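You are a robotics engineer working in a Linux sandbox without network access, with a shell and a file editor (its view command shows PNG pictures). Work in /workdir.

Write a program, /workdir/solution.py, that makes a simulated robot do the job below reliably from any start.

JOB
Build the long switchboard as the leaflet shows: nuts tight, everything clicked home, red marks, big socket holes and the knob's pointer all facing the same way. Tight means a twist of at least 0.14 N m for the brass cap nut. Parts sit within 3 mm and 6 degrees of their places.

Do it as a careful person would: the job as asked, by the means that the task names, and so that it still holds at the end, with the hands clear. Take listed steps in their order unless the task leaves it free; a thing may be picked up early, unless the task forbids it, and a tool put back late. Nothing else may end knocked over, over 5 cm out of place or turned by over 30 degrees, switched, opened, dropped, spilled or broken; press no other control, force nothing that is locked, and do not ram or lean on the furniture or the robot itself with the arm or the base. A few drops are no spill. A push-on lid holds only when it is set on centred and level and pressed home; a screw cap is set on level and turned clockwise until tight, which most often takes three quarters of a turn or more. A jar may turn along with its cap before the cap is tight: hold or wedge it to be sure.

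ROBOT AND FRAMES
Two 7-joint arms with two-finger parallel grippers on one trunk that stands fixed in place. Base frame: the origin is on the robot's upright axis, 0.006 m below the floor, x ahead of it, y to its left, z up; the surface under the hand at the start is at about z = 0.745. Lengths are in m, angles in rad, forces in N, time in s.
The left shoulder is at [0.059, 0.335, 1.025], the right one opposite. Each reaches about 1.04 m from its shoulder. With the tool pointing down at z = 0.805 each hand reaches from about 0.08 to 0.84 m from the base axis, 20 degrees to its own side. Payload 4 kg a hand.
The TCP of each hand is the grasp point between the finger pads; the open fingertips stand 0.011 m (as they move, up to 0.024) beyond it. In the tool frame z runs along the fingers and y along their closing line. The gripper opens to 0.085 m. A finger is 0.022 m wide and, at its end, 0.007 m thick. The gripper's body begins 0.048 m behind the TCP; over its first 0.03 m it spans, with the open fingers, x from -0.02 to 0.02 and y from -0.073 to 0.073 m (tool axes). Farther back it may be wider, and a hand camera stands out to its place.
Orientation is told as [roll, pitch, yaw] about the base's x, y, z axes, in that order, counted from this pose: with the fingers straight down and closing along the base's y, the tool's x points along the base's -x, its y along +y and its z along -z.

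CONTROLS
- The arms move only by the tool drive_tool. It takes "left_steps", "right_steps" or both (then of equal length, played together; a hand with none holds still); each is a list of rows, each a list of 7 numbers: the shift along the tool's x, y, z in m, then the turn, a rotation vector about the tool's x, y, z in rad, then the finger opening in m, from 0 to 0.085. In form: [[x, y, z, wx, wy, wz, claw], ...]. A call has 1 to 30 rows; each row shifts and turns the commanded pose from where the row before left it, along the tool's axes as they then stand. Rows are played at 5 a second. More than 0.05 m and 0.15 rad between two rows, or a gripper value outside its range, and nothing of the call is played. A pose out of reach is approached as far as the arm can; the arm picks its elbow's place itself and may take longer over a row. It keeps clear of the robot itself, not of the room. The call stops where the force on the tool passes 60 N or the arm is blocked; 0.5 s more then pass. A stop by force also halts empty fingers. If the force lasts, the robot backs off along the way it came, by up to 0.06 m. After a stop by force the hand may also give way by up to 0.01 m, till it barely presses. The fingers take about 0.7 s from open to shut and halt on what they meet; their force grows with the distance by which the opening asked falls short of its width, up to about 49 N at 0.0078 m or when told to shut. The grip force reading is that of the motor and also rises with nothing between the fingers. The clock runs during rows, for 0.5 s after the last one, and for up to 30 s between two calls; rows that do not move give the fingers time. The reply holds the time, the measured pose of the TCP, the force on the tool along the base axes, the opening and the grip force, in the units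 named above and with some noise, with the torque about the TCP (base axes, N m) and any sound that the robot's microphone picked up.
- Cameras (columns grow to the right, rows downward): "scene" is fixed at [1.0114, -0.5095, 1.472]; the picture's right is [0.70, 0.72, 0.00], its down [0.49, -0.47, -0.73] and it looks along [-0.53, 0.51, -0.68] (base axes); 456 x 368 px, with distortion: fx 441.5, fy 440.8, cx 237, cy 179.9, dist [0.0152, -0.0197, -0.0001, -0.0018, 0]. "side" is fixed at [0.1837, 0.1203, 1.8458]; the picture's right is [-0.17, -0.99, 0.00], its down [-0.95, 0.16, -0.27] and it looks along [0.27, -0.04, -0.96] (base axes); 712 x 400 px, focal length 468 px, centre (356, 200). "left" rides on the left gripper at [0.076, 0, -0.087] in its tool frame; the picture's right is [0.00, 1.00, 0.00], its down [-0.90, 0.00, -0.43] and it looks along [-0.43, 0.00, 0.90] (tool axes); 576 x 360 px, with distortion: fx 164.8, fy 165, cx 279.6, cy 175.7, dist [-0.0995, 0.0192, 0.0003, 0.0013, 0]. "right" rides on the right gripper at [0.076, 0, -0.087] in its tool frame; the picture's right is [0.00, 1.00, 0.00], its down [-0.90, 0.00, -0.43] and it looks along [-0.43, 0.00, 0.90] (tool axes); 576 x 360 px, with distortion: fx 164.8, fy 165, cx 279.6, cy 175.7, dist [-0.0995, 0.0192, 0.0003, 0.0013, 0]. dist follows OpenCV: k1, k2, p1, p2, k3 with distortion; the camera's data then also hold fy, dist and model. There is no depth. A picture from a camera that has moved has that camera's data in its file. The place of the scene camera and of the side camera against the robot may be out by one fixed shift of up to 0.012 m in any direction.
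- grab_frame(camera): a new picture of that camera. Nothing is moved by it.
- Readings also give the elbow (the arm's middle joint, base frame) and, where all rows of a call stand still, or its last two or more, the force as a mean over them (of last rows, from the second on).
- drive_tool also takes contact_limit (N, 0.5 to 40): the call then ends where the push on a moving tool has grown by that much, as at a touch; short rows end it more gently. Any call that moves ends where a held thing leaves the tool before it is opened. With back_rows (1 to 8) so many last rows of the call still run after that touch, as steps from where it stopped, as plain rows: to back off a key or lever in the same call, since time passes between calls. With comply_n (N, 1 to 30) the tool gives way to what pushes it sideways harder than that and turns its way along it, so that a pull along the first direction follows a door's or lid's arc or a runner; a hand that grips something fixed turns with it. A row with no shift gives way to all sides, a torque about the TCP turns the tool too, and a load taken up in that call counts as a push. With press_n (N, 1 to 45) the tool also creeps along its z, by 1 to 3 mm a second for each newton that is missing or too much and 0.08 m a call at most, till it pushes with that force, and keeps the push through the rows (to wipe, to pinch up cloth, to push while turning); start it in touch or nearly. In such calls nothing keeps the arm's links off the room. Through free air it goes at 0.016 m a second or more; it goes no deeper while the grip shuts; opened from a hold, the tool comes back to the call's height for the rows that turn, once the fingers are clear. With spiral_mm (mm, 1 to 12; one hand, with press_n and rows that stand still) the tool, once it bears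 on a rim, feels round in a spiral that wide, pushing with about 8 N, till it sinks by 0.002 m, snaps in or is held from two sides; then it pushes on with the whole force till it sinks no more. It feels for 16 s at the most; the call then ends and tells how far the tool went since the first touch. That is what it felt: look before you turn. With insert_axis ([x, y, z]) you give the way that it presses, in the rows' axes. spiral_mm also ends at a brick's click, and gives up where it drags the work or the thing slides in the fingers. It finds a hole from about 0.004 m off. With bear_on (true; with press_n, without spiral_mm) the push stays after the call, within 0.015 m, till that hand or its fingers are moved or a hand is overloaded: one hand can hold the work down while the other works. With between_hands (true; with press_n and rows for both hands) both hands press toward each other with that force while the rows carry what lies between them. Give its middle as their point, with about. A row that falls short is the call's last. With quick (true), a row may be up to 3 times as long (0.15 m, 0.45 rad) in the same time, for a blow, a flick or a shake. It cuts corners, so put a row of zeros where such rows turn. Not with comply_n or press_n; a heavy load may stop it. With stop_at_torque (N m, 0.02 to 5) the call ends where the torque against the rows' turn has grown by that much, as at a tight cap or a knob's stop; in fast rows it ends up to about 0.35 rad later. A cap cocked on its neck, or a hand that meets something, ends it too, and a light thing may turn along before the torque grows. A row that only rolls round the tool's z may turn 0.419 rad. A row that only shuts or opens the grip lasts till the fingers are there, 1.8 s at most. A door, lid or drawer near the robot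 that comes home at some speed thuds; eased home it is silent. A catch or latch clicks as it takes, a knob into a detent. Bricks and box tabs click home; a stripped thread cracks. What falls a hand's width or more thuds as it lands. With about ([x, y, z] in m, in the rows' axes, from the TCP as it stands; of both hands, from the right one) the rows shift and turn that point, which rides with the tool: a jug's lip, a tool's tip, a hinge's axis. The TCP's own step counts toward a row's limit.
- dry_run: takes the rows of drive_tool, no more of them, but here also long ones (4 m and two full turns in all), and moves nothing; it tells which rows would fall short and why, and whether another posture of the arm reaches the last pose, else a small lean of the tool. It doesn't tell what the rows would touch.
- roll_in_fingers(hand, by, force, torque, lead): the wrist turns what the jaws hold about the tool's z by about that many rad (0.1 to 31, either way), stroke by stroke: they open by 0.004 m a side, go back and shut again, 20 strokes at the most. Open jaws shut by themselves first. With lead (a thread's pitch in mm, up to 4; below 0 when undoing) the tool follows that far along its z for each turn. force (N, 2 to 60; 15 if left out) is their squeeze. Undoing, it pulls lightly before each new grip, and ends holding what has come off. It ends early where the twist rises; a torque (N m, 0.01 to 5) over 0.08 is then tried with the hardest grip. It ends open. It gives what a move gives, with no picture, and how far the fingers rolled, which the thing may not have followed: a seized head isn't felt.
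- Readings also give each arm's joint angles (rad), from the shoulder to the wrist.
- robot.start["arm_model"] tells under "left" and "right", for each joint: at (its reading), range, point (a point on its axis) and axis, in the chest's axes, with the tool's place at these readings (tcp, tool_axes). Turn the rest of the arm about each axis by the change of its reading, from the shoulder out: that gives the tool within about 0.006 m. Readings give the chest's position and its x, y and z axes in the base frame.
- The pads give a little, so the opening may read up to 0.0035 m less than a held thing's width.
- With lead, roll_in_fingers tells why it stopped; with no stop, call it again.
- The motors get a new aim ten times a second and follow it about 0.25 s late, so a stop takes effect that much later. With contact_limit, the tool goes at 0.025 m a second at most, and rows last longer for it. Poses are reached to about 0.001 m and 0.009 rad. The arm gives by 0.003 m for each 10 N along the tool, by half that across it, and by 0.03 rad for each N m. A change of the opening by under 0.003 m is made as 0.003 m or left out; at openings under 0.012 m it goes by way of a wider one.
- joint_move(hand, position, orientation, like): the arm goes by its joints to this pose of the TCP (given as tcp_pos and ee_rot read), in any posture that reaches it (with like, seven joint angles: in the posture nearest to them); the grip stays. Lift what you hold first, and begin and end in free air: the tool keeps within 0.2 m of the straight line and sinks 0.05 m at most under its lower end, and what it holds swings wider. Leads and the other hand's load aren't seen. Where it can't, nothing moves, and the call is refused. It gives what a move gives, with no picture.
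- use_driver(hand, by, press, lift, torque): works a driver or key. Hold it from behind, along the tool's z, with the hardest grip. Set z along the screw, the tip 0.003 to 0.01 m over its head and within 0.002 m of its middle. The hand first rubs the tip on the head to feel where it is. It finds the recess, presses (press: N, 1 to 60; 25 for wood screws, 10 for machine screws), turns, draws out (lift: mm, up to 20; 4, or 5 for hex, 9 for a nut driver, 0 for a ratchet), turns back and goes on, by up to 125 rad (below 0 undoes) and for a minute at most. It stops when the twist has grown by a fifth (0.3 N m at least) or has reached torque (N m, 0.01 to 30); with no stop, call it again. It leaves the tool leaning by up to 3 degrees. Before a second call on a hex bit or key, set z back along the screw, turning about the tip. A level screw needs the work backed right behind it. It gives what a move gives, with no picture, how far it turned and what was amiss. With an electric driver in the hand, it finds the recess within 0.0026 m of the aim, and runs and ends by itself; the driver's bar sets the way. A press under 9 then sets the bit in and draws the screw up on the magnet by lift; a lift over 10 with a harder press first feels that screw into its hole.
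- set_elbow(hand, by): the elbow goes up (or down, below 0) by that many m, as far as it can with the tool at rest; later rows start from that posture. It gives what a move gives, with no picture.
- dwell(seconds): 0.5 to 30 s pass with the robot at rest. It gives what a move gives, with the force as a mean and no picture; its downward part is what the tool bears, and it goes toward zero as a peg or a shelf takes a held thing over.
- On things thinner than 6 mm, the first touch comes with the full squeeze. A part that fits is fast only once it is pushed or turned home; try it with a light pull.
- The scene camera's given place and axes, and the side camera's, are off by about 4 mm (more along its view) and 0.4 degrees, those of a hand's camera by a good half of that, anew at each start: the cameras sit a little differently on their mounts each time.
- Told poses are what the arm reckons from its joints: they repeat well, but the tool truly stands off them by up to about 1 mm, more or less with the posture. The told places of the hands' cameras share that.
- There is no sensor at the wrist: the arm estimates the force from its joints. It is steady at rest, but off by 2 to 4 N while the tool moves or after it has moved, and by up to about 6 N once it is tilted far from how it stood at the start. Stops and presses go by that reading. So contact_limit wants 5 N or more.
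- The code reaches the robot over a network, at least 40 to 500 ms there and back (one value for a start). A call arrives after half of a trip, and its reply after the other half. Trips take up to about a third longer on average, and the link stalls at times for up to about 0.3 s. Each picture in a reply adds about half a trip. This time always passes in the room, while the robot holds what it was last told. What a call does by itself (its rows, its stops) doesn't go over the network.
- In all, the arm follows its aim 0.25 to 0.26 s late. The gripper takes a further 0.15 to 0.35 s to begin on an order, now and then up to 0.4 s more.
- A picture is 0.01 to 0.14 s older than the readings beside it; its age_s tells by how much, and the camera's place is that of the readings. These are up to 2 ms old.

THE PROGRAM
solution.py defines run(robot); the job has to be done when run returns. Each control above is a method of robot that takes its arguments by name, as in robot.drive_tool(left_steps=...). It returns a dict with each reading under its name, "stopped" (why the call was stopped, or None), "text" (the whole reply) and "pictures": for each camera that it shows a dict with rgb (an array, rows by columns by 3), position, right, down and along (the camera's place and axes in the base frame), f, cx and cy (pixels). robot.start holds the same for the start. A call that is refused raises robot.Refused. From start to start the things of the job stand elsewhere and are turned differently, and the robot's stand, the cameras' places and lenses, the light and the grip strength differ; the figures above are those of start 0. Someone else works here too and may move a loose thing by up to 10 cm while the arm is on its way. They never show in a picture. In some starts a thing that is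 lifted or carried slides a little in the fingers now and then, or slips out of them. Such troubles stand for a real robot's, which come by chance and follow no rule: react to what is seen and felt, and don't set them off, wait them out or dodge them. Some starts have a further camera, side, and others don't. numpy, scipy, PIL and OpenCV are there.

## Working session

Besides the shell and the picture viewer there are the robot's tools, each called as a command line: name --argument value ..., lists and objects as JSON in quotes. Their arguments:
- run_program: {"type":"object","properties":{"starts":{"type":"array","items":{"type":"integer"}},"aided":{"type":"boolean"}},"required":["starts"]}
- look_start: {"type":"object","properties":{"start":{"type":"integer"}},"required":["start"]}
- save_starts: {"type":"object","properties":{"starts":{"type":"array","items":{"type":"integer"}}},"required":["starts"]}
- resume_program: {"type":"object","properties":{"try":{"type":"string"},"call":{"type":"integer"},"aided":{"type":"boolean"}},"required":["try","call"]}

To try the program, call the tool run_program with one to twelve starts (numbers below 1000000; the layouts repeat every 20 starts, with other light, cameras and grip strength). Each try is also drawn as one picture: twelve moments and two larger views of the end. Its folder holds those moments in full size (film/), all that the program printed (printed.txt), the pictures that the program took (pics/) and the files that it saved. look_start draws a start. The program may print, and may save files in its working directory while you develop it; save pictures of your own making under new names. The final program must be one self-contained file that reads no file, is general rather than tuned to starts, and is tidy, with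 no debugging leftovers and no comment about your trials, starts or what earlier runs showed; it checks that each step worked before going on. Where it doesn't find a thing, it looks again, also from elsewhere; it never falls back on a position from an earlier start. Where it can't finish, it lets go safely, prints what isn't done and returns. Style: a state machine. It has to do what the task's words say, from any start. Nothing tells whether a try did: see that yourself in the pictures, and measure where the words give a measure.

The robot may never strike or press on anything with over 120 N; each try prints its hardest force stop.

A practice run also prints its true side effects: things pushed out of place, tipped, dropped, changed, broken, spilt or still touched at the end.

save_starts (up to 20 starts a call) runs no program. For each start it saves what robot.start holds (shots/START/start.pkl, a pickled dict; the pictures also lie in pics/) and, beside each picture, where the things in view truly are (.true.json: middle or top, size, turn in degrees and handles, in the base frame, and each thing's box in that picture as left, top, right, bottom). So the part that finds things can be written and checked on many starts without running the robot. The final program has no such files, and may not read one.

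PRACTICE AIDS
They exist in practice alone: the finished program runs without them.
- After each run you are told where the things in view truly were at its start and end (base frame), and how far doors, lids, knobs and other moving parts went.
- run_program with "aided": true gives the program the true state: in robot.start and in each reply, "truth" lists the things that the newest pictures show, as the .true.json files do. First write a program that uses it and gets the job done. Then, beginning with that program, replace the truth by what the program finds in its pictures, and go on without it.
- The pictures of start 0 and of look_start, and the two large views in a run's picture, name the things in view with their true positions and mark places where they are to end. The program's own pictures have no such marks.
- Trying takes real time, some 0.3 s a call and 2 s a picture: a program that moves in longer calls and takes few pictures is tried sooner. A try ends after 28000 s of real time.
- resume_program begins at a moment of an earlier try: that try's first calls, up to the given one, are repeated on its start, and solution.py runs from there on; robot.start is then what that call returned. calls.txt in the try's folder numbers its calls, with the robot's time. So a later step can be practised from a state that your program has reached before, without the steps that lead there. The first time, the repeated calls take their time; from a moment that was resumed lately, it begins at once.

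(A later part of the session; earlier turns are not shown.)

run_program --starts '[251,0,1,2,3,5,6,8,10]' --aided true

```text
start 251: the program ran to its end; ended at 1760 s after 850 calls; force stops 0; side effects: none; picture: runs/051_start251/film.png
truly, at the start (base frame, m): long cover plate middle [0.579, 0.08, 0.767], turned -86.0 degrees; brass cap nut middle [0.764, -0.179, 0.759], turned 160.0 degrees; brass cap nut middle [0.657, -0.217, 0.759], turned -179.0 degrees; clip-in socket middle [0.701, -0.139, 0.765], turned -86.0 degrees; clip-in socket middle [0.545, -0.305, 0.763], turned 29.0 degrees; clip-in switch middle [0.662, 0.466, 0.766], turned -86.0 degrees; clip-in switch middle [0.669, 0.313, 0.766], turned -25.0 degrees; clip-in switch middle [0.666, 0.392, 0.766], turned 98.0 degrees; clip-in switch middle [0.751, 0.451, 0.75], turned 30.0 degrees; clip-in switch middle [0.496, 0.228, 0.764], turned 24.0 degrees; fuse holder middle [0.46, 0.433, 0.751], turned 53.0 degrees; pilot lamp module middle [0.538, 0.526, 0.753], turned 2.0 degrees; fan speed module middle [0.626, -0.301, 0.769], turned 39.0 degrees; fuse carrier middle [0.513, -0.049, 0.759], turned 134.0 degrees; fan speed knob middle [0.615, -0.186, 0.76], turned -175.0 degrees; switchboard kit board middle [0.627, 0.083, 0.755], turned -86.0 degrees
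truly, at the end (base frame, m): long cover plate middle [0.686, 0.085, 0.798], turned -86.0 degrees; brass cap nut middle [0.677, 0.245, 0.806], turned 9.0 degrees; brass cap nut middle [0.697, -0.074, 0.806], turned -13.0 degrees; clip-in socket middle [0.69, 0.03, 0.794], turned -87.0 degrees; clip-in socket middle [0.684, 0.118, 0.794], turned -86.0 degrees; clip-in switch middle [0.686, 0.085, 0.796], turned -86.0 degrees; clip-in switch middle [0.688, 0.063, 0.796], turned -86.0 degrees; clip-in switch middle [0.682, 0.152, 0.796], turned -86.0 degrees; clip-in switch middle [0.692, -0.003, 0.796], turned -86.0 degrees; clip-in switch middle [0.681, 0.174, 0.796], turned -86.0 degrees; fuse holder middle [0.678, 0.218, 0.794], turned -87.0 degrees; pilot lamp module middle [0.68, 0.196, 0.796], turned -86.0 degrees; fan speed module middle [0.694, -0.036, 0.801], turned -86.0 degrees; fuse carrier middle [0.678, 0.218, 0.805], turned -87.0 degrees; fan speed knob middle [0.694, -0.036, 0.813], turned -85.0 degrees; yellow link plug middle [0.721, 0.658, 0.746], turned 127.0 degrees
nut at -163 mm, PICK: the fingers closed to 0 mm instead of 18 mm
The switchboard is built.

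start 0: the program ran to its end; ended at 2231 s after 1044 calls; force stops 1, the hardest at 60 N; side effects: none; picture: runs/051_start0/film.png
truly, at the start (base frame, m): long cover plate middle [0.468, 0.011, 0.772], turned -85.0 degrees; brass cap nut middle [0.428, -0.356, 0.764], turned -80.0 degrees; brass cap nut middle [0.499, -0.259, 0.764], turned -59.0 degrees; clip-in socket middle [0.596, -0.209, 0.769], turned -85.0 degrees; clip-in socket middle [0.684, -0.247, 0.756], turned -88.0 degrees; clip-in switch middle [0.643, 0.302, 0.757], turned 118.0 degrees; clip-in switch middle [0.633, 0.397, 0.757], turned -106.0 degrees; clip-in switch middle [0.553, 0.297, 0.771], turned -85.0 degrees; clip-in switch middle [0.558, 0.244, 0.771], turned -85.0 degrees; clip-in switch middle [0.38, 0.179, 0.769], turned -159.0 degrees; fuse holder middle [0.42, 0.473, 0.756], turned 136.0 degrees; pilot lamp module middle [0.486, 0.415, 0.769], turned 87.0 degrees; fan speed module middle [0.487, -0.426, 0.768], turned -84.0 degrees; fuse carrier middle [0.367, 0.062, 0.756], turned -160.0 degrees; fan speed knob middle [0.385, -0.267, 0.753], turned 111.0 degrees; long varnished back box middle [0.577, 0.02, 0.786], turned -85.0 degrees
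truly, at the end (base frame, m): long cover plate middle [0.577, 0.02, 0.804], turned -85.0 degrees; brass cap nut middle [0.59, -0.142, 0.812], turned -122.0 degrees; brass cap nut middle [0.564, 0.181, 0.812], turned -82.0 degrees; clip-in socket middle [0.574, 0.053, 0.8], turned -85.0 degrees; clip-in socket middle [0.582, -0.036, 0.8], turned -85.0 degrees; clip-in switch middle [0.571, 0.087, 0.801], turned -86.0 degrees; clip-in switch middle [0.57, 0.109, 0.801], turned -85.0 degrees; clip-in switch middle [0.577, 0.02, 0.801], turned -86.0 degrees; clip-in switch middle [0.579, -0.003, 0.801], turned -86.0 degrees; clip-in switch middle [0.584, -0.07, 0.801], turned -86.0 degrees; fuse holder middle [0.566, 0.154, 0.8], turned 95.0 degrees; pilot lamp module middle [0.568, 0.132, 0.801], turned -85.0 degrees; fan speed module middle [0.587, -0.103, 0.806], turned -85.0 degrees; fuse carrier middle [0.566, 0.154, 0.81], turned -85.0 degrees; fan speed knob middle [0.587, -0.103, 0.819], turned -85.0 degrees; yellow link plug middle [0.558, 0.518, 0.75], turned 104.0 degrees
plate at +0 mm, PICK: it slipped out of the fingers
nut at +163 mm, INSERT: dropped on purpose from 22 mm, pressed 0
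nut at -163 mm, INSERT: dropped on purpose from 9 mm, pressed 0
switch at +0 mm, INSERT: dropped on purpose from 22 mm, pressed 0
switch at +22 mm, INSERT: dropped on purpose from 22 mm, pressed 0
switch at +90 mm, INSERT: dropped on purpose from 9 mm, pressed 0
lamp at -112 mm, PICK: the fingers closed to 39 mm instead of 55 mm
lamp at -112 mm, PICK: the fingers closed to 39 mm instead of 55 mm
carrier at -135 mm, INSERT: dropped on purpose from 12 mm, pressed 35
The switchboard is built.

start 1: the program ran to its end; ended at 1863 s after 1087 calls; force stops 0; side effects: none; picture: runs/051_start1/film.png
truly, at the start (base frame, m): long cover plate middle [0.44, 0.041, 0.768], turned -85.0 degrees; brass cap nut middle [0.412, -0.316, 0.76], turned 81.0 degrees; brass cap nut middle [0.491, -0.239, 0.76], turned -96.0 degrees; clip-in socket middle [0.565, -0.171, 0.765], turned -85.0 degrees; clip-in socket middle [0.665, -0.258, 0.759], turned 28.0 degrees; clip-in switch middle [0.511, 0.423, 0.767], turned -85.0 degrees; clip-in switch middle [0.611, 0.34, 0.754], turned 166.0 degrees; clip-in switch middle [0.523, 0.364, 0.766], turned -165.0 degrees; clip-in switch middle [0.525, 0.267, 0.767], turned -85.0 degrees; clip-in switch middle [0.328, 0.128, 0.754], turned 177.0 degrees; fuse holder middle [0.465, 0.299, 0.764], turned -164.0 degrees; pilot lamp module middle [0.313, 0.394, 0.754], turned 114.0 degrees; fan speed module middle [0.579, -0.318, 0.772], turned -85.0 degrees; fuse carrier middle [0.456, -0.174, 0.76], turned 172.0 degrees; fan speed knob middle [0.672, -0.35, 0.75], turned -30.0 degrees; long varnished back box middle [0.545, 0.051, 0.782], turned -85.0 degrees
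truly, at the end (base frame, m): long cover plate middle [0.544, 0.05, 0.799], turned -85.0 degrees; brass cap nut middle [0.559, -0.106, 0.807], turned 177.0 degrees; brass cap nut middle [0.53, 0.206, 0.807], turned 32.0 degrees; clip-in socket middle [0.541, 0.082, 0.795], turned -85.0 degrees; clip-in socket middle [0.549, -0.005, 0.795], turned -85.0 degrees; clip-in switch middle [0.538, 0.115, 0.796], turned -85.0 degrees; clip-in switch middle [0.536, 0.136, 0.796], turned -85.0 degrees; clip-in switch middle [0.552, -0.037, 0.796], turned -85.0 degrees; clip-in switch middle [0.546, 0.028, 0.796], turned -85.0 degrees; clip-in switch middle [0.544, 0.05, 0.796], turned -85.0 degrees; fuse holder middle [0.532, 0.18, 0.795], turned 95.0 degrees; pilot lamp module middle [0.534, 0.158, 0.796], turned 95.0 degrees; fan speed module middle [0.555, -0.07, 0.801], turned -85.0 degrees; fuse carrier middle [0.535, 0.18, 0.812], turned -85.0 degrees; fan speed knob middle [0.555, -0.07, 0.813], turned -85.0 degrees; yellow link plug middle [0.558, 0.57, 0.747], turned 115.0 degrees
nut at +163 mm, INSERT: dropped on purpose from 22 mm, pressed 0
nut at -163 mm, INSERT: dropped on purpose from 22 mm, pressed 0
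socket at -34 mm, INSERT: it slipped out of the fingers
socket at +56 mm, ALIGN: it slipped out of the fingers
switch at -90 mm, INSERT: dropped on purpose from 22 mm, pressed 0
carrier at -135 mm, INSERT: dropped on purpose from 22 mm, pressed 0
carrier at -135 mm, FASTEN: it is not in its seat
Not done: carrier at -135 mm.

start 2: the program ran to its end; ended at 2112 s after 1171 calls; force stops 0; side effects: none; picture: runs/051_start2/film.png
truly, at the start (base frame, m): long cover plate middle [0.442, -0.035, 0.77], turned -86.0 degrees; brass cap nut middle [0.669, -0.278, 0.749], turned 149.0 degrees; brass cap nut middle [0.669, -0.341, 0.749], turned -121.0 degrees; clip-in socket middle [0.571, -0.26, 0.767], turned -86.0 degrees; clip-in socket middle [0.629, -0.436, 0.766], turned 166.0 degrees; clip-in switch middle [0.523, 0.366, 0.768], turned -86.0 degrees; clip-in switch middle [0.625, 0.254, 0.754], turned 82.0 degrees; clip-in switch middle [0.531, 0.257, 0.768], turned -86.0 degrees; clip-in switch middle [0.611, 0.32, 0.754], turned 108.0 degrees; clip-in switch middle [0.508, 0.434, 0.754], turned -12.0 degrees; fuse holder middle [0.347, 0.34, 0.765], turned -65.0 degrees; pilot lamp module middle [0.365, 0.268, 0.766], turned 164.0 degrees; fan speed module middle [0.524, -0.417, 0.771], turned -108.0 degrees; fuse carrier middle [0.359, -0.189, 0.749], turned -79.0 degrees; fan speed knob middle [0.483, -0.318, 0.762], turned -9.0 degrees; long varnished back box middle [0.553, -0.026, 0.784], turned -86.0 degrees
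truly, at the end (base frame, m): long cover plate middle [0.554, -0.027, 0.802], turned -85.0 degrees; brass cap nut middle [0.541, 0.139, 0.81], turned -36.0 degrees; brass cap nut middle [0.567, -0.191, 0.81], turned 42.0 degrees; clip-in socket middle [0.558, -0.084, 0.798], turned -85.0 degrees; clip-in socket middle [0.551, 0.007, 0.798], turned -86.0 degrees; clip-in switch middle [0.561, -0.118, 0.799], turned -86.0 degrees; clip-in switch middle [0.546, 0.064, 0.799], turned -85.0 degrees; clip-in switch middle [0.556, -0.05, 0.799], turned -85.0 degrees; clip-in switch middle [0.548, 0.042, 0.799], turned -85.0 degrees; clip-in switch middle [0.554, -0.027, 0.799], turned -85.0 degrees; fuse holder middle [0.543, 0.11, 0.798], turned -86.0 degrees; pilot lamp module middle [0.545, 0.087, 0.799], turned 95.0 degrees; fan speed module middle [0.564, -0.153, 0.804], turned -85.0 degrees; fuse carrier middle [0.543, 0.11, 0.808], turned -86.0 degrees; fan speed knob middle [0.564, -0.153, 0.817], turned -85.0 degrees; yellow link plug middle [0.499, 0.49, 0.747], turned 83.0 degrees
nut at +163 mm, INSERT: dropped on purpose from 9 mm, pressed 0
nut at -163 mm, INSERT: dropped on purpose from 9 mm, pressed 0
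socket at -34 mm, INSERT: dropped on purpose from 22 mm, pressed 0
switch at -68 mm, INSERT: dropped on purpose from 12 mm, pressed 9
switch at +0 mm, INSERT: dropped on purpose from 9 mm, pressed 0
switch at +22 mm, INSERT: dropped on purpose from 12 mm, pressed 35
switch at +22 mm, FASTEN: it did not click home
lamp at -112 mm, INSERT: dropped on purpose from 22 mm, pressed 0
fan at +124 mm, INSERT: dropped on purpose from 9 mm, pressed 9
fan at +124 mm, SET_DOWN: a pose was out of reach
knob at +124 mm, INSERT: dropped on purpose from 12 mm, pressed 35
The switchboard is built.

start 3: the program ran to its end; ended at 2246 s after 1271 calls; force stops 0; side effects: none; picture: runs/051_start3/film.png
truly, at the start (base frame, m): long cover plate middle [0.393, 0.05, 0.771], turned -88.0 degrees; brass cap nut middle [0.302, -0.331, 0.752], turned 56.0 degrees; brass cap nut middle [0.365, -0.302, 0.763], turned -136.0 degrees; clip-in socket middle [0.504, -0.166, 0.768], turned -88.0 degrees; clip-in socket middle [0.587, -0.341, 0.761], turned 104.0 degrees; clip-in switch middle [0.485, 0.421, 0.769], turned -88.0 degrees; clip-in switch middle [0.528, 0.386, 0.768], turned -109.0 degrees; clip-in switch middle [0.578, 0.296, 0.754], turned 27.0 degrees; clip-in switch middle [0.49, 0.267, 0.769], turned -88.0 degrees; clip-in switch middle [0.565, 0.483, 0.756], turned -14.0 degrees; fuse holder middle [0.504, 0.513, 0.755], turned -166.0 degrees; pilot lamp module middle [0.297, 0.22, 0.756], turned 162.0 degrees; fan speed module middle [0.416, -0.368, 0.761], turned -2.0 degrees; fuse carrier middle [0.29, -0.034, 0.752], turned 144.0 degrees; fan speed knob middle [0.421, -0.3, 0.764], turned -63.0 degrees; long varnished back box middle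 [0.497, 0.053, 0.784], turned -88.0 degrees
truly, at the end (base frame, m): long cover plate middle [0.498, 0.053, 0.801], turned -88.0 degrees; brass cap nut middle [0.493, 0.208, 0.809], turned 132.0 degrees; brass cap nut middle [0.503, -0.102, 0.809], turned -98.0 degrees; clip-in socket middle [0.5, 0.0, 0.797], turned -88.0 degrees; clip-in socket middle [0.497, 0.085, 0.797], turned -88.0 degrees; clip-in switch middle [0.498, 0.053, 0.798], turned -88.0 degrees; clip-in switch middle [0.498, 0.032, 0.798], turned -88.0 degrees; clip-in switch middle [0.501, -0.033, 0.798], turned -88.0 degrees; clip-in switch middle [0.496, 0.118, 0.798], turned -88.0 degrees; clip-in switch middle [0.495, 0.139, 0.798], turned -89.0 degrees; fuse holder middle [0.493, 0.182, 0.797], turned 92.0 degrees; pilot lamp module middle [0.494, 0.16, 0.798], turned -88.0 degrees; fan speed module middle [0.502, -0.065, 0.803], turned -89.0 degrees; fuse carrier middle [0.493, 0.182, 0.807], turned 92.0 degrees; fan speed knob middle [0.502, -0.065, 0.815], turned -88.0 degrees; yellow link plug middle [0.466, 0.594, 0.75], turned 102.0 degrees
nut at -163 mm, PICK: the fingers closed to 0 mm instead of 18 mm
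nut at -163 mm, INSERT: dropped on purpose from 22 mm, pressed 0
nut at -163 mm, FASTEN: it fell off its stud
switch at -68 mm, INSERT: dropped on purpose from 9 mm, pressed 9
switch at +22 mm, INSERT: dropped on purpose from 22 mm, pressed 0
switch at +90 mm, INSERT: dropped on purpose from 22 mm, pressed 0
switch at +90 mm, FASTEN: it is not in its seat
holder at -135 mm, INSERT: dropped on purpose from 22 mm, pressed 0
lamp at -112 mm, INSERT: dropped on purpose from 9 mm, pressed 9
knob at +124 mm, INSERT: dropped on purpose from 12 mm, pressed 35
carrier at -135 mm, INSERT: dropped on purpose from 12 mm, pressed 9
The switchboard is built.

start 5: the program ran to its end; ended at 2589 s after 1590 calls; force stops 2, the hardest at 66 N; side effects: none; picture: runs/051_start5/film.png
truly, at the start (base frame, m): long cover plate middle [0.465, 0.073, 0.775], turned -89.0 degrees; brass cap nut middle [0.671, -0.202, 0.755], turned -59.0 degrees; brass cap nut middle [0.574, -0.231, 0.767], turned 4.0 degrees; clip-in socket middle [0.623, -0.143, 0.771], turned -105.0 degrees; clip-in socket middle [0.628, -0.345, 0.759], turned 102.0 degrees; clip-in switch middle [0.563, 0.446, 0.773], turned -89.0 degrees; clip-in switch middle [0.564, 0.395, 0.773], turned 91.0 degrees; clip-in switch middle [0.645, 0.446, 0.76], turned -151.0 degrees; clip-in switch middle [0.619, 0.348, 0.771], turned -119.0 degrees; clip-in switch middle [0.42, 0.379, 0.771], turned -3.0 degrees; fuse holder middle [0.343, 0.222, 0.759], turned 2.0 degrees; pilot lamp module middle [0.452, 0.53, 0.76], turned 11.0 degrees; fan speed module middle [0.452, -0.324, 0.776], turned -27.0 degrees; fuse carrier middle [0.398, -0.149, 0.767], turned -131.0 degrees; fan speed knob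 middle [0.381, -0.193, 0.761], turned 83.0 degrees; switchboard kit board middle [0.512, 0.074, 0.763], turned -89.0 degrees
truly, at the end (base frame, m): long cover plate middle [0.571, 0.077, 0.805], turned -89.0 degrees; brass cap nut middle [0.574, -0.079, 0.813], turned -3.0 degrees; brass cap nut middle [0.568, 0.233, 0.813], turned -3.0 degrees; clip-in socket middle [0.573, 0.023, 0.801], turned -89.0 degrees; clip-in socket middle [0.571, 0.109, 0.801], turned -89.0 degrees; clip-in switch middle [0.571, 0.077, 0.803], turned -89.0 degrees; clip-in switch middle [0.572, 0.055, 0.803], turned -89.0 degrees; clip-in switch middle [0.57, 0.142, 0.803], turned -89.0 degrees; clip-in switch middle [0.573, -0.009, 0.803], turned -89.0 degrees; clip-in switch middle [0.57, 0.163, 0.803], turned -89.0 degrees; fuse holder middle [0.569, 0.207, 0.801], turned 91.0 degrees; pilot lamp module middle [0.569, 0.185, 0.803], turned -89.0 degrees; fan speed module middle [0.574, -0.042, 0.807], turned -89.0 degrees; fuse carrier middle [0.568, 0.213, 0.818], turned -89.0 degrees; fan speed knob middle [0.574, -0.042, 0.819], turned -89.0 degrees; yellow link plug middle [0.555, 0.583, 0.754], turned 118.0 degrees
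nut at -163 mm, INSERT: dropped on purpose from 9 mm, pressed 0
socket at -34 mm, INSERT: dropped on purpose from 9 mm, pressed 9
socket at +56 mm, INSERT: dropped on purpose from 12 mm, pressed 0
switch at -90 mm, INSERT: dropped on purpose from 9 mm, pressed 0
switch at -90 mm, FASTEN: a pose was out of reach
switch at -68 mm, INSERT: dropped on purpose from 9 mm, pressed 0
switch at +0 mm, INSERT: dropped on purpose from 9 mm, pressed 9
switch at +90 mm, INSERT: dropped on purpose from 22 mm, pressed 0
holder at -135 mm, INSERT: dropped on purpose from 9 mm, pressed 35
lamp at -112 mm, INSERT: dropped on purpose from 12 mm, pressed 9
fan at +124 mm, INSERT: dropped on purpose from 9 mm, pressed 0
fan at +124 mm, SET_DOWN: stopped in row 2 (right hand): the force on the tool passed its limit at 66 N (the readings are from after the stop); the commanded pose is now the measured one
fan at +124 mm, SET_DOWN: a pose was out of reach
knob at +124 mm, INSERT: dropped on purpose from 22 mm, pressed 0
carrier at -135 mm, INSERT: dropped on purpose from 9 mm, pressed 9
carrier at -135 mm, FASTEN: it did not click home
carrier at -135 mm, FASTEN: it did not click home
carrier at -135 mm, FASTEN: it did not click home
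carrier at -135 mm, FASTEN: it did not click home
carrier at -135 mm, FASTEN: it did not click home
carrier at -135 mm, FASTEN: it did not click home
carrier at -135 mm, FASTEN: it did not click home
Not done: carrier at -135 mm.

start 6: the program ran to its end; ended at 2261 s after 1322 calls; force stops 0; side effects: none; picture: runs/051_start6/film.png
truly, at the start (base frame, m): long cover plate middle [0.48, 0.078, 0.771], turned -95.0 degrees; brass cap nut middle [0.445, -0.177, 0.763], turned -77.0 degrees; brass cap nut middle [0.486, -0.216, 0.763], turned 172.0 degrees; clip-in socket middle [0.661, -0.08, 0.755], turned -15.0 degrees; clip-in socket middle [0.467, -0.343, 0.762], turned 176.0 degrees; clip-in switch middle [0.611, 0.422, 0.769], turned -169.0 degrees; clip-in switch middle [0.716, 0.408, 0.757], turned 3.0 degrees; clip-in switch middle [0.682, 0.247, 0.757], turned -21.0 degrees; clip-in switch middle [0.687, 0.345, 0.762], turned -78.0 degrees; clip-in switch middle [0.43, 0.313, 0.768], turned 85.0 degrees; fuse holder middle [0.538, 0.526, 0.755], turned -116.0 degrees; pilot lamp module middle [0.452, 0.386, 0.768], turned -4.0 degrees; fan speed module middle [0.645, -0.248, 0.761], turned 12.0 degrees; fuse carrier middle [0.579, -0.39, 0.752], turned 172.0 degrees; fan speed knob middle [0.365, -0.297, 0.759], turned -86.0 degrees; long varnished back box middle [0.586, 0.069, 0.785], turned -95.0 degrees
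truly, at the end (base frame, m): long cover plate middle [0.587, 0.069, 0.802], turned -95.0 degrees; brass cap nut middle [0.6, 0.226, 0.81], turned 36.0 degrees; brass cap nut middle [0.574, -0.089, 0.81], turned -109.0 degrees; clip-in socket middle [0.59, 0.102, 0.798], turned -95.0 degrees; clip-in socket middle [0.583, 0.015, 0.798], turned -95.0 degrees; clip-in switch middle [0.58, -0.018, 0.799], turned -95.0 degrees; clip-in switch middle [0.594, 0.157, 0.799], turned -95.0 degrees; clip-in switch middle [0.587, 0.069, 0.799], turned -94.0 degrees; clip-in switch middle [0.586, 0.048, 0.799], turned -94.0 degrees; clip-in switch middle [0.593, 0.135, 0.799], turned -95.0 degrees; fuse holder middle [0.598, 0.2, 0.798], turned 85.0 degrees; pilot lamp module middle [0.596, 0.178, 0.799], turned -94.0 degrees; fan speed module middle [0.578, -0.05, 0.804], turned -95.0 degrees; fuse carrier middle [0.596, 0.2, 0.816], turned -95.0 degrees; fan speed knob middle [0.578, -0.05, 0.817], turned -95.0 degrees; yellow link plug middle [0.622, -0.459, 0.75], turned 36.0 degrees
nut at +163 mm, INSERT: dropped on purpose from 9 mm, pressed 0
socket at -34 mm, INSERT: dropped on purpose from 22 mm, pressed 0
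socket at +56 mm, INSERT: dropped on purpose from 9 mm, pressed 0
switch at -68 mm, INSERT: dropped on purpose from 22 mm, pressed 0
switch at +22 mm, INSERT: dropped on purpose from 12 mm, pressed 0
switch at +90 mm, INSERT: dropped on purpose from 12 mm, pressed 9
holder at -135 mm, INSERT: dropped on purpose from 9 mm, pressed 35
lamp at -112 mm, INSERT: dropped on purpose from 9 mm, pressed 0
fan at +124 mm, INSERT: dropped on purpose from 12 mm, pressed 9
knob at +124 mm, INSERT: dropped on purpose from 9 mm, pressed 0
carrier at -135 mm, INSERT: dropped on purpose from 22 mm, pressed 0
carrier at -135 mm, FASTEN: it is not in its seat
Not done: carrier at -135 mm.

start 8: the program ran to its end; ended at 2607 s after 1418 calls; force stops 0; side effects: none; picture: runs/051_start8/film.png
truly, at the start (base frame, m): long cover plate middle [0.614, -0.009, 0.763], turned -83.0 degrees; brass cap nut middle [0.675, -0.379, 0.755], turned -179.0 degrees; brass cap nut middle [0.697, -0.324, 0.755], turned 43.0 degrees; clip-in socket middle [0.746, -0.218, 0.761], turned -83.0 degrees; clip-in socket middle [0.853, -0.356, 0.747], turned 60.0 degrees; clip-in switch middle [0.765, 0.315, 0.749], turned 96.0 degrees; clip-in switch middle [0.682, 0.324, 0.762], turned 97.0 degrees; clip-in switch middle [0.75, 0.237, 0.76], turned 137.0 degrees; clip-in switch middle [0.763, 0.386, 0.749], turned -177.0 degrees; clip-in switch middle [0.481, 0.417, 0.746], turned -100.0 degrees; fuse holder middle [0.499, 0.206, 0.747], turned -2.0 degrees; pilot lamp module middle [0.617, 0.298, 0.761], turned 25.0 degrees; fan speed module middle [0.763, -0.365, 0.767], turned -83.0 degrees; fuse carrier middle [0.708, -0.43, 0.744], turned -39.0 degrees; fan speed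 knob middle [0.591, -0.388, 0.756], turned -84.0 degrees; switchboard kit board middle [0.661, -0.003, 0.752], turned -83.0 degrees
truly, at the end (base frame, m): long cover plate middle [0.721, 0.005, 0.794], turned -83.0 degrees; brass cap nut middle [0.702, 0.16, 0.802], turned -150.0 degrees; brass cap nut middle [0.739, -0.152, 0.802], turned 35.0 degrees; clip-in socket middle [0.717, 0.037, 0.79], turned -84.0 degrees; clip-in socket middle [0.727, -0.049, 0.79], turned -83.0 degrees; clip-in switch middle [0.711, 0.091, 0.791], turned -83.0 degrees; clip-in switch middle [0.713, 0.07, 0.791], turned -83.0 degrees; clip-in switch middle [0.721, 0.005, 0.791], turned -83.0 degrees; clip-in switch middle [0.723, -0.017, 0.791], turned -83.0 degrees; clip-in switch middle [0.731, -0.082, 0.791], turned -83.0 degrees; fuse holder middle [0.706, 0.135, 0.79], turned -83.0 degrees; pilot lamp module middle [0.708, 0.113, 0.791], turned 97.0 degrees; fan speed module middle [0.735, -0.114, 0.796], turned -83.0 degrees; fuse carrier middle [0.706, 0.135, 0.8], turned -84.0 degrees; fan speed knob middle [0.735, -0.114, 0.808], turned -83.0 degrees; yellow link plug middle [0.696, 0.575, 0.742], turned 138.0 degrees
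nut at -163 mm, INSERT: dropped on purpose from 9 mm, pressed 0
socket at -34 mm, INSERT: dropped on purpose from 22 mm, pressed 0
socket at +56 mm, INSERT: dropped on purpose from 22 mm, pressed 0
switch at +0 mm, INSERT: dropped on purpose from 9 mm, pressed 35
switch at +22 mm, INSERT: dropped on purpose from 9 mm, pressed 35
switch at +22 mm, FASTEN: it did not click home
switch at +90 mm, INSERT: dropped on purpose from 22 mm, pressed 0
holder at -135 mm, INSERT: dropped on purpose from 12 mm, pressed 9
lamp at -112 mm, INSERT: dropped on purpose from 12 mm, pressed 35
fan at +124 mm, INSERT: dropped on purpose from 9 mm, pressed 9
fan at +124 mm, SET_DOWN: a pose was out of reach
fan at +124 mm, SET_DOWN: a pose was out of reach
fan at +124 mm, SET_DOWN: a pose was out of reach
fan at +124 mm, SET_DOWN: a pose was out of reach
fan at +124 mm, SET_DOWN: a pose was out of reach
knob at +124 mm, INSERT: dropped on purpose from 9 mm, pressed 35
carrier at -135 mm, INSERT: dropped on purpose from 9 mm, pressed 9
The switchboard is built.

start 10: the program ran to its end; ended at 2411 s after 1338 calls; force stops 0; side effects: sb knob on the floor; picture: runs/051_start10/film.png
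truly, at the start (base frame, m): long cover plate middle [0.609, 0.005, 0.761], turned -84.0 degrees; brass cap nut middle [0.614, -0.32, 0.753], turned -50.0 degrees; brass cap nut middle [0.543, -0.364, 0.741], turned -165.0 degrees; clip-in socket middle [0.739, -0.21, 0.758], turned -84.0 degrees; clip-in socket middle [0.841, -0.346, 0.745], turned 35.0 degrees; clip-in switch middle [0.772, 0.363, 0.754], turned 95.0 degrees; clip-in switch middle [0.683, 0.364, 0.759], turned 99.0 degrees; clip-in switch middle [0.775, 0.225, 0.746], turned -158.0 degrees; clip-in switch middle [0.692, 0.271, 0.759], turned -105.0 degrees; clip-in switch middle [0.581, 0.327, 0.759], turned -41.0 degrees; fuse holder middle [0.671, 0.472, 0.745], turned -11.0 degrees; pilot lamp module middle [0.754, 0.445, 0.746], turned 76.0 degrees; fan speed module middle [0.753, -0.36, 0.764], turned -84.0 degrees; fuse carrier middle [0.515, -0.009, 0.741], turned 158.0 degrees; fan speed knob middle [0.653, -0.399, 0.754], turned 71.0 degrees; switchboard kit board middle [0.657, 0.009, 0.749], turned -84.0 degrees
truly, at the end (base frame, m): long cover plate middle [0.719, 0.013, 0.792], turned -85.0 degrees; brass cap nut middle [0.733, -0.146, 0.8], turned -124.0 degrees; brass cap nut middle [0.704, 0.173, 0.8], turned -118.0 degrees; clip-in socket middle [0.724, -0.042, 0.788], turned -85.0 degrees; clip-in socket middle [0.716, 0.046, 0.788], turned -85.0 degrees; clip-in switch middle [0.727, -0.075, 0.789], turned -85.0 degrees; clip-in switch middle [0.713, 0.079, 0.789], turned -85.0 degrees; clip-in switch middle [0.721, -0.009, 0.789], turned -85.0 degrees; clip-in switch middle [0.719, 0.013, 0.789], turned -85.0 degrees; clip-in switch middle [0.711, 0.101, 0.789],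 turned -85.0 degrees; fuse holder middle [0.708, 0.146, 0.788], turned -85.0 degrees; pilot lamp module middle [0.709, 0.123, 0.789], turned -85.0 degrees; fan speed module middle [0.73, -0.108, 0.794], turned -85.0 degrees; fuse carrier middle [0.708, 0.146, 0.798], turned -85.0 degrees; fan speed knob middle [-0.132, -0.429, 0.007], turned -106.0 degrees; yellow link plug middle [0.673, 0.569, 0.739], turned 137.0 degrees
nut at +163 mm, INSERT: dropped on purpose from 22 mm, pressed 0
nut at -163 mm, INSERT: dropped on purpose from 9 mm, pressed 0
switch at -68 mm, INSERT: dropped on purpose from 9 mm, pressed 0
switch at +0 mm, PICK: the part did not come free
switch at +0 mm, PICK: the part did not come free
switch at +0 mm, INSERT: dropped on purpose from 9 mm, pressed 9
switch at +90 mm, INSERT: dropped on purpose from 9 mm, pressed 9
holder at -135 mm, INSERT: dropped on purpose from 9 mm, pressed 0
knob at +124 mm, INSERT: dropped on purpose from 12 mm, pressed 9
knob at +124 mm, FASTEN: it did not click home
knob at +124 mm, FASTEN: the fingertips met nothing
Not done: knob at +124 mm.
```

```bash
cd /workdir; for s in 1 5 6; do echo "=== $s"; awk '/carrier/{p=1} p' runs/051_start$s/log.txt | grep -n "" | tail -45 | cut -c1-230; done
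```

```text
=== 1
1:   close [('carrier', array([ 223., -114.,  -36.]), 717, '<[ 0.1 -0.4  0.4] yaw91 tilt90>')] missing 0
2:@873 1610s carrier at -135 mm [ 223. -114.  -36.] t90 sc718 r set c24 w30 gap5 off-6 d0 th52 lean 38/53 -> [300. -95.] t0 <[ 0.1 -0.4  0.4] yaw91 tilt90>
3:   close [('carrier', array([299., -94., -30.]), 681, '<[ 0.6 -0.7 -1.2] yaw180 tilt0>')] missing 0
4:@902 1656s carrier at -135 mm [299. -94. -30.] t0 sc681 r FIT c4 w13 gap5 off-0 d0 th8 lean 8/7 <[ 0.6 -0.7 -1.2] yaw180 tilt0>
5:   hold <[ 1.2 -0.4 -2.7] yaw-180 tilt1>
6:  !! INSERT @928 dropped on purpose from 22 mm, pressed 0
7:   close [] missing 1
8:@937 1708s carrier at -135 mm !! -> REVISIT
9:   touch 13.5
10:  !! FASTEN @962 it is not in its seat
11:   close [] missing 1
12:@968 1752s carrier at -135 mm !! -> CHOOSE
13:   survey missing 1 unexplained []
14:@984 1782s SURVEY k0.965 missing 1 cpu 82 MB 242 
15:@1015 1782s INSPECT k0.965 missing 1 cpu 82 MB 242 
16:   survey missing 1 unexplained []
17:@1015 1817s SURVEY k0.965 missing 1 cpu 83 MB 242 
18:@1048 1817s INSPECT k0.965 missing 1 cpu 83 MB 242 
19:   survey missing 1 unexplained []
20:@1048 1852s SURVEY k0.965 missing 1 cpu 85 MB 242 
21:@1082 1852s INSPECT k0.965 missing 1 cpu 85 MB 242 
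22:@1082 1863s FINISH k0.965 missing 1 cpu 85 MB 242 ['carrier at -135 mm']
=== 5
1:   close [('carrier', array([ 231., -186.,  -38.]), 877, '<[-0.3 -0.6 -0.6] yaw-48 tilt90>')] missing 0
2:@1356 2280s carrier at -135 mm [ 231. -186.  -38.] t90 sc878 r set c23 w30 gap5 off-6 d2 th45 lean 45/45 -> [ 300. -125.] t0 <[-0.3 -0.6 -0.6] yaw-48 tilt90>
3:   close [('carrier', array([ 301., -126.,  -33.]), 691, '<[-1.   0.  -1.5] yaw179 tilt0>')] missing 0
4:@1385 2328s carrier at -135 mm [ 301. -126.  -33.] t0 sc691 l FIT c4 w13 gap5 off0 d0 th0 lean 0/1 <[-1.   0.  -1.5] yaw179 tilt0>
5:   hold <[-0.9  0.6 -2.7] yaw180 tilt2>
6:  !! INSERT @1413 dropped on purpose from 9 mm, pressed 9
7:   close [] missing 1
8:@1424 2380s carrier at -135 mm !! -> REVISIT
9:   touch 4.9
10:  !! FASTEN @1448 it did not click home
11:   touch 4.1
12:  !! FASTEN @1469 it did not click home
13:   touch 4.7
14:  !! FASTEN @1490 it did not click home
15:   touch 4.0
16:  !! FASTEN @1511 it did not click home
17:   touch 4.4
18:  !! FASTEN @1532 it did not click home
19:   touch 4.4
20:  !! FASTEN @1553 it did not click home
21:   touch 3.5
22:  !! FASTEN @1574 it did not click home
23:@1588 2589s FINISH k0.953 missing 0 cpu 114 MB 240 ['carrier at -135 mm']
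=== 6
1:   close [('carrier', array([475.,  29., -50.]), 933, '<[-1.1 -0.4 -0.1] yaw90 tilt90>')] missing 0
2:@1057 1955s carrier at -135 mm [475.  29. -50.] t90 sc933 r set c30 w30 gap5 off-0 d0 th90 lean 2/2 -> [361. -81.] t90 <[-1.1 -0.4 -0.1] yaw90 tilt90>
3:   close [('carrier', array([360., -95., -37.]), 887, '<[-0.8 -0.   0.6] yaw28 tilt90>')] missing 0
4:@1083 1989s carrier at -135 mm [360. -95. -37.] t90 sc888 r set c25 w30 gap5 off-6 d2 th45 lean 45/45 -> [ 300. -125.] t0 <[-0.8 -0.   0.6] yaw28 tilt90>
5:   close [('carrier', array([ 300., -126.,  -31.]), 699, '<[-0.  -0.5 -0.8] yaw-180 tilt0>')] missing 0
6:@1120 2048s carrier at -135 mm [ 300. -126.  -31.] t0 sc700 l FIT c3 w30 gap5 off0 d4 th0 lean 0/0 <[-0.  -0.5 -0.8] yaw-180 tilt0>
7:   hold <[-0.2  0.1 -1.8] yaw-180 tilt0>
8:  !! INSERT @1148 dropped on purpose from 22 mm, pressed 0
9:   close [] missing 1
10:@1157 2100s carrier at -135 mm !! -> REVISIT
11:   touch 11.4
12:  !! FASTEN @1182 it is not in its seat
13:   close [] missing 1
14:@1188 2136s carrier at -135 mm !! -> CHOOSE
15:   survey missing 1 unexplained []
16:@1203 2163s SURVEY k0.968 missing 1 cpu 92 MB 241 
17:@1233 2163s INSPECT k0.968 missing 1 cpu 92 MB 241 
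18:   survey missing 1 unexplained []
19:@1233 2207s SURVEY k0.968 missing 1 cpu 94 MB 241 
20:@1275 2207s INSPECT k0.968 missing 1 cpu 94 MB 241 
21:   survey missing 1 unexplained []
22:@1275 2246s SURVEY k0.968 missing 1 cpu 95 MB 241 
23:@1312 2246s INSPECT k0.968 missing 1 cpu 95 MB 241 
24:@1312 2261s FINISH k0.968 missing 1 cpu 95 MB 241 ['carrier at -135 mm']
```

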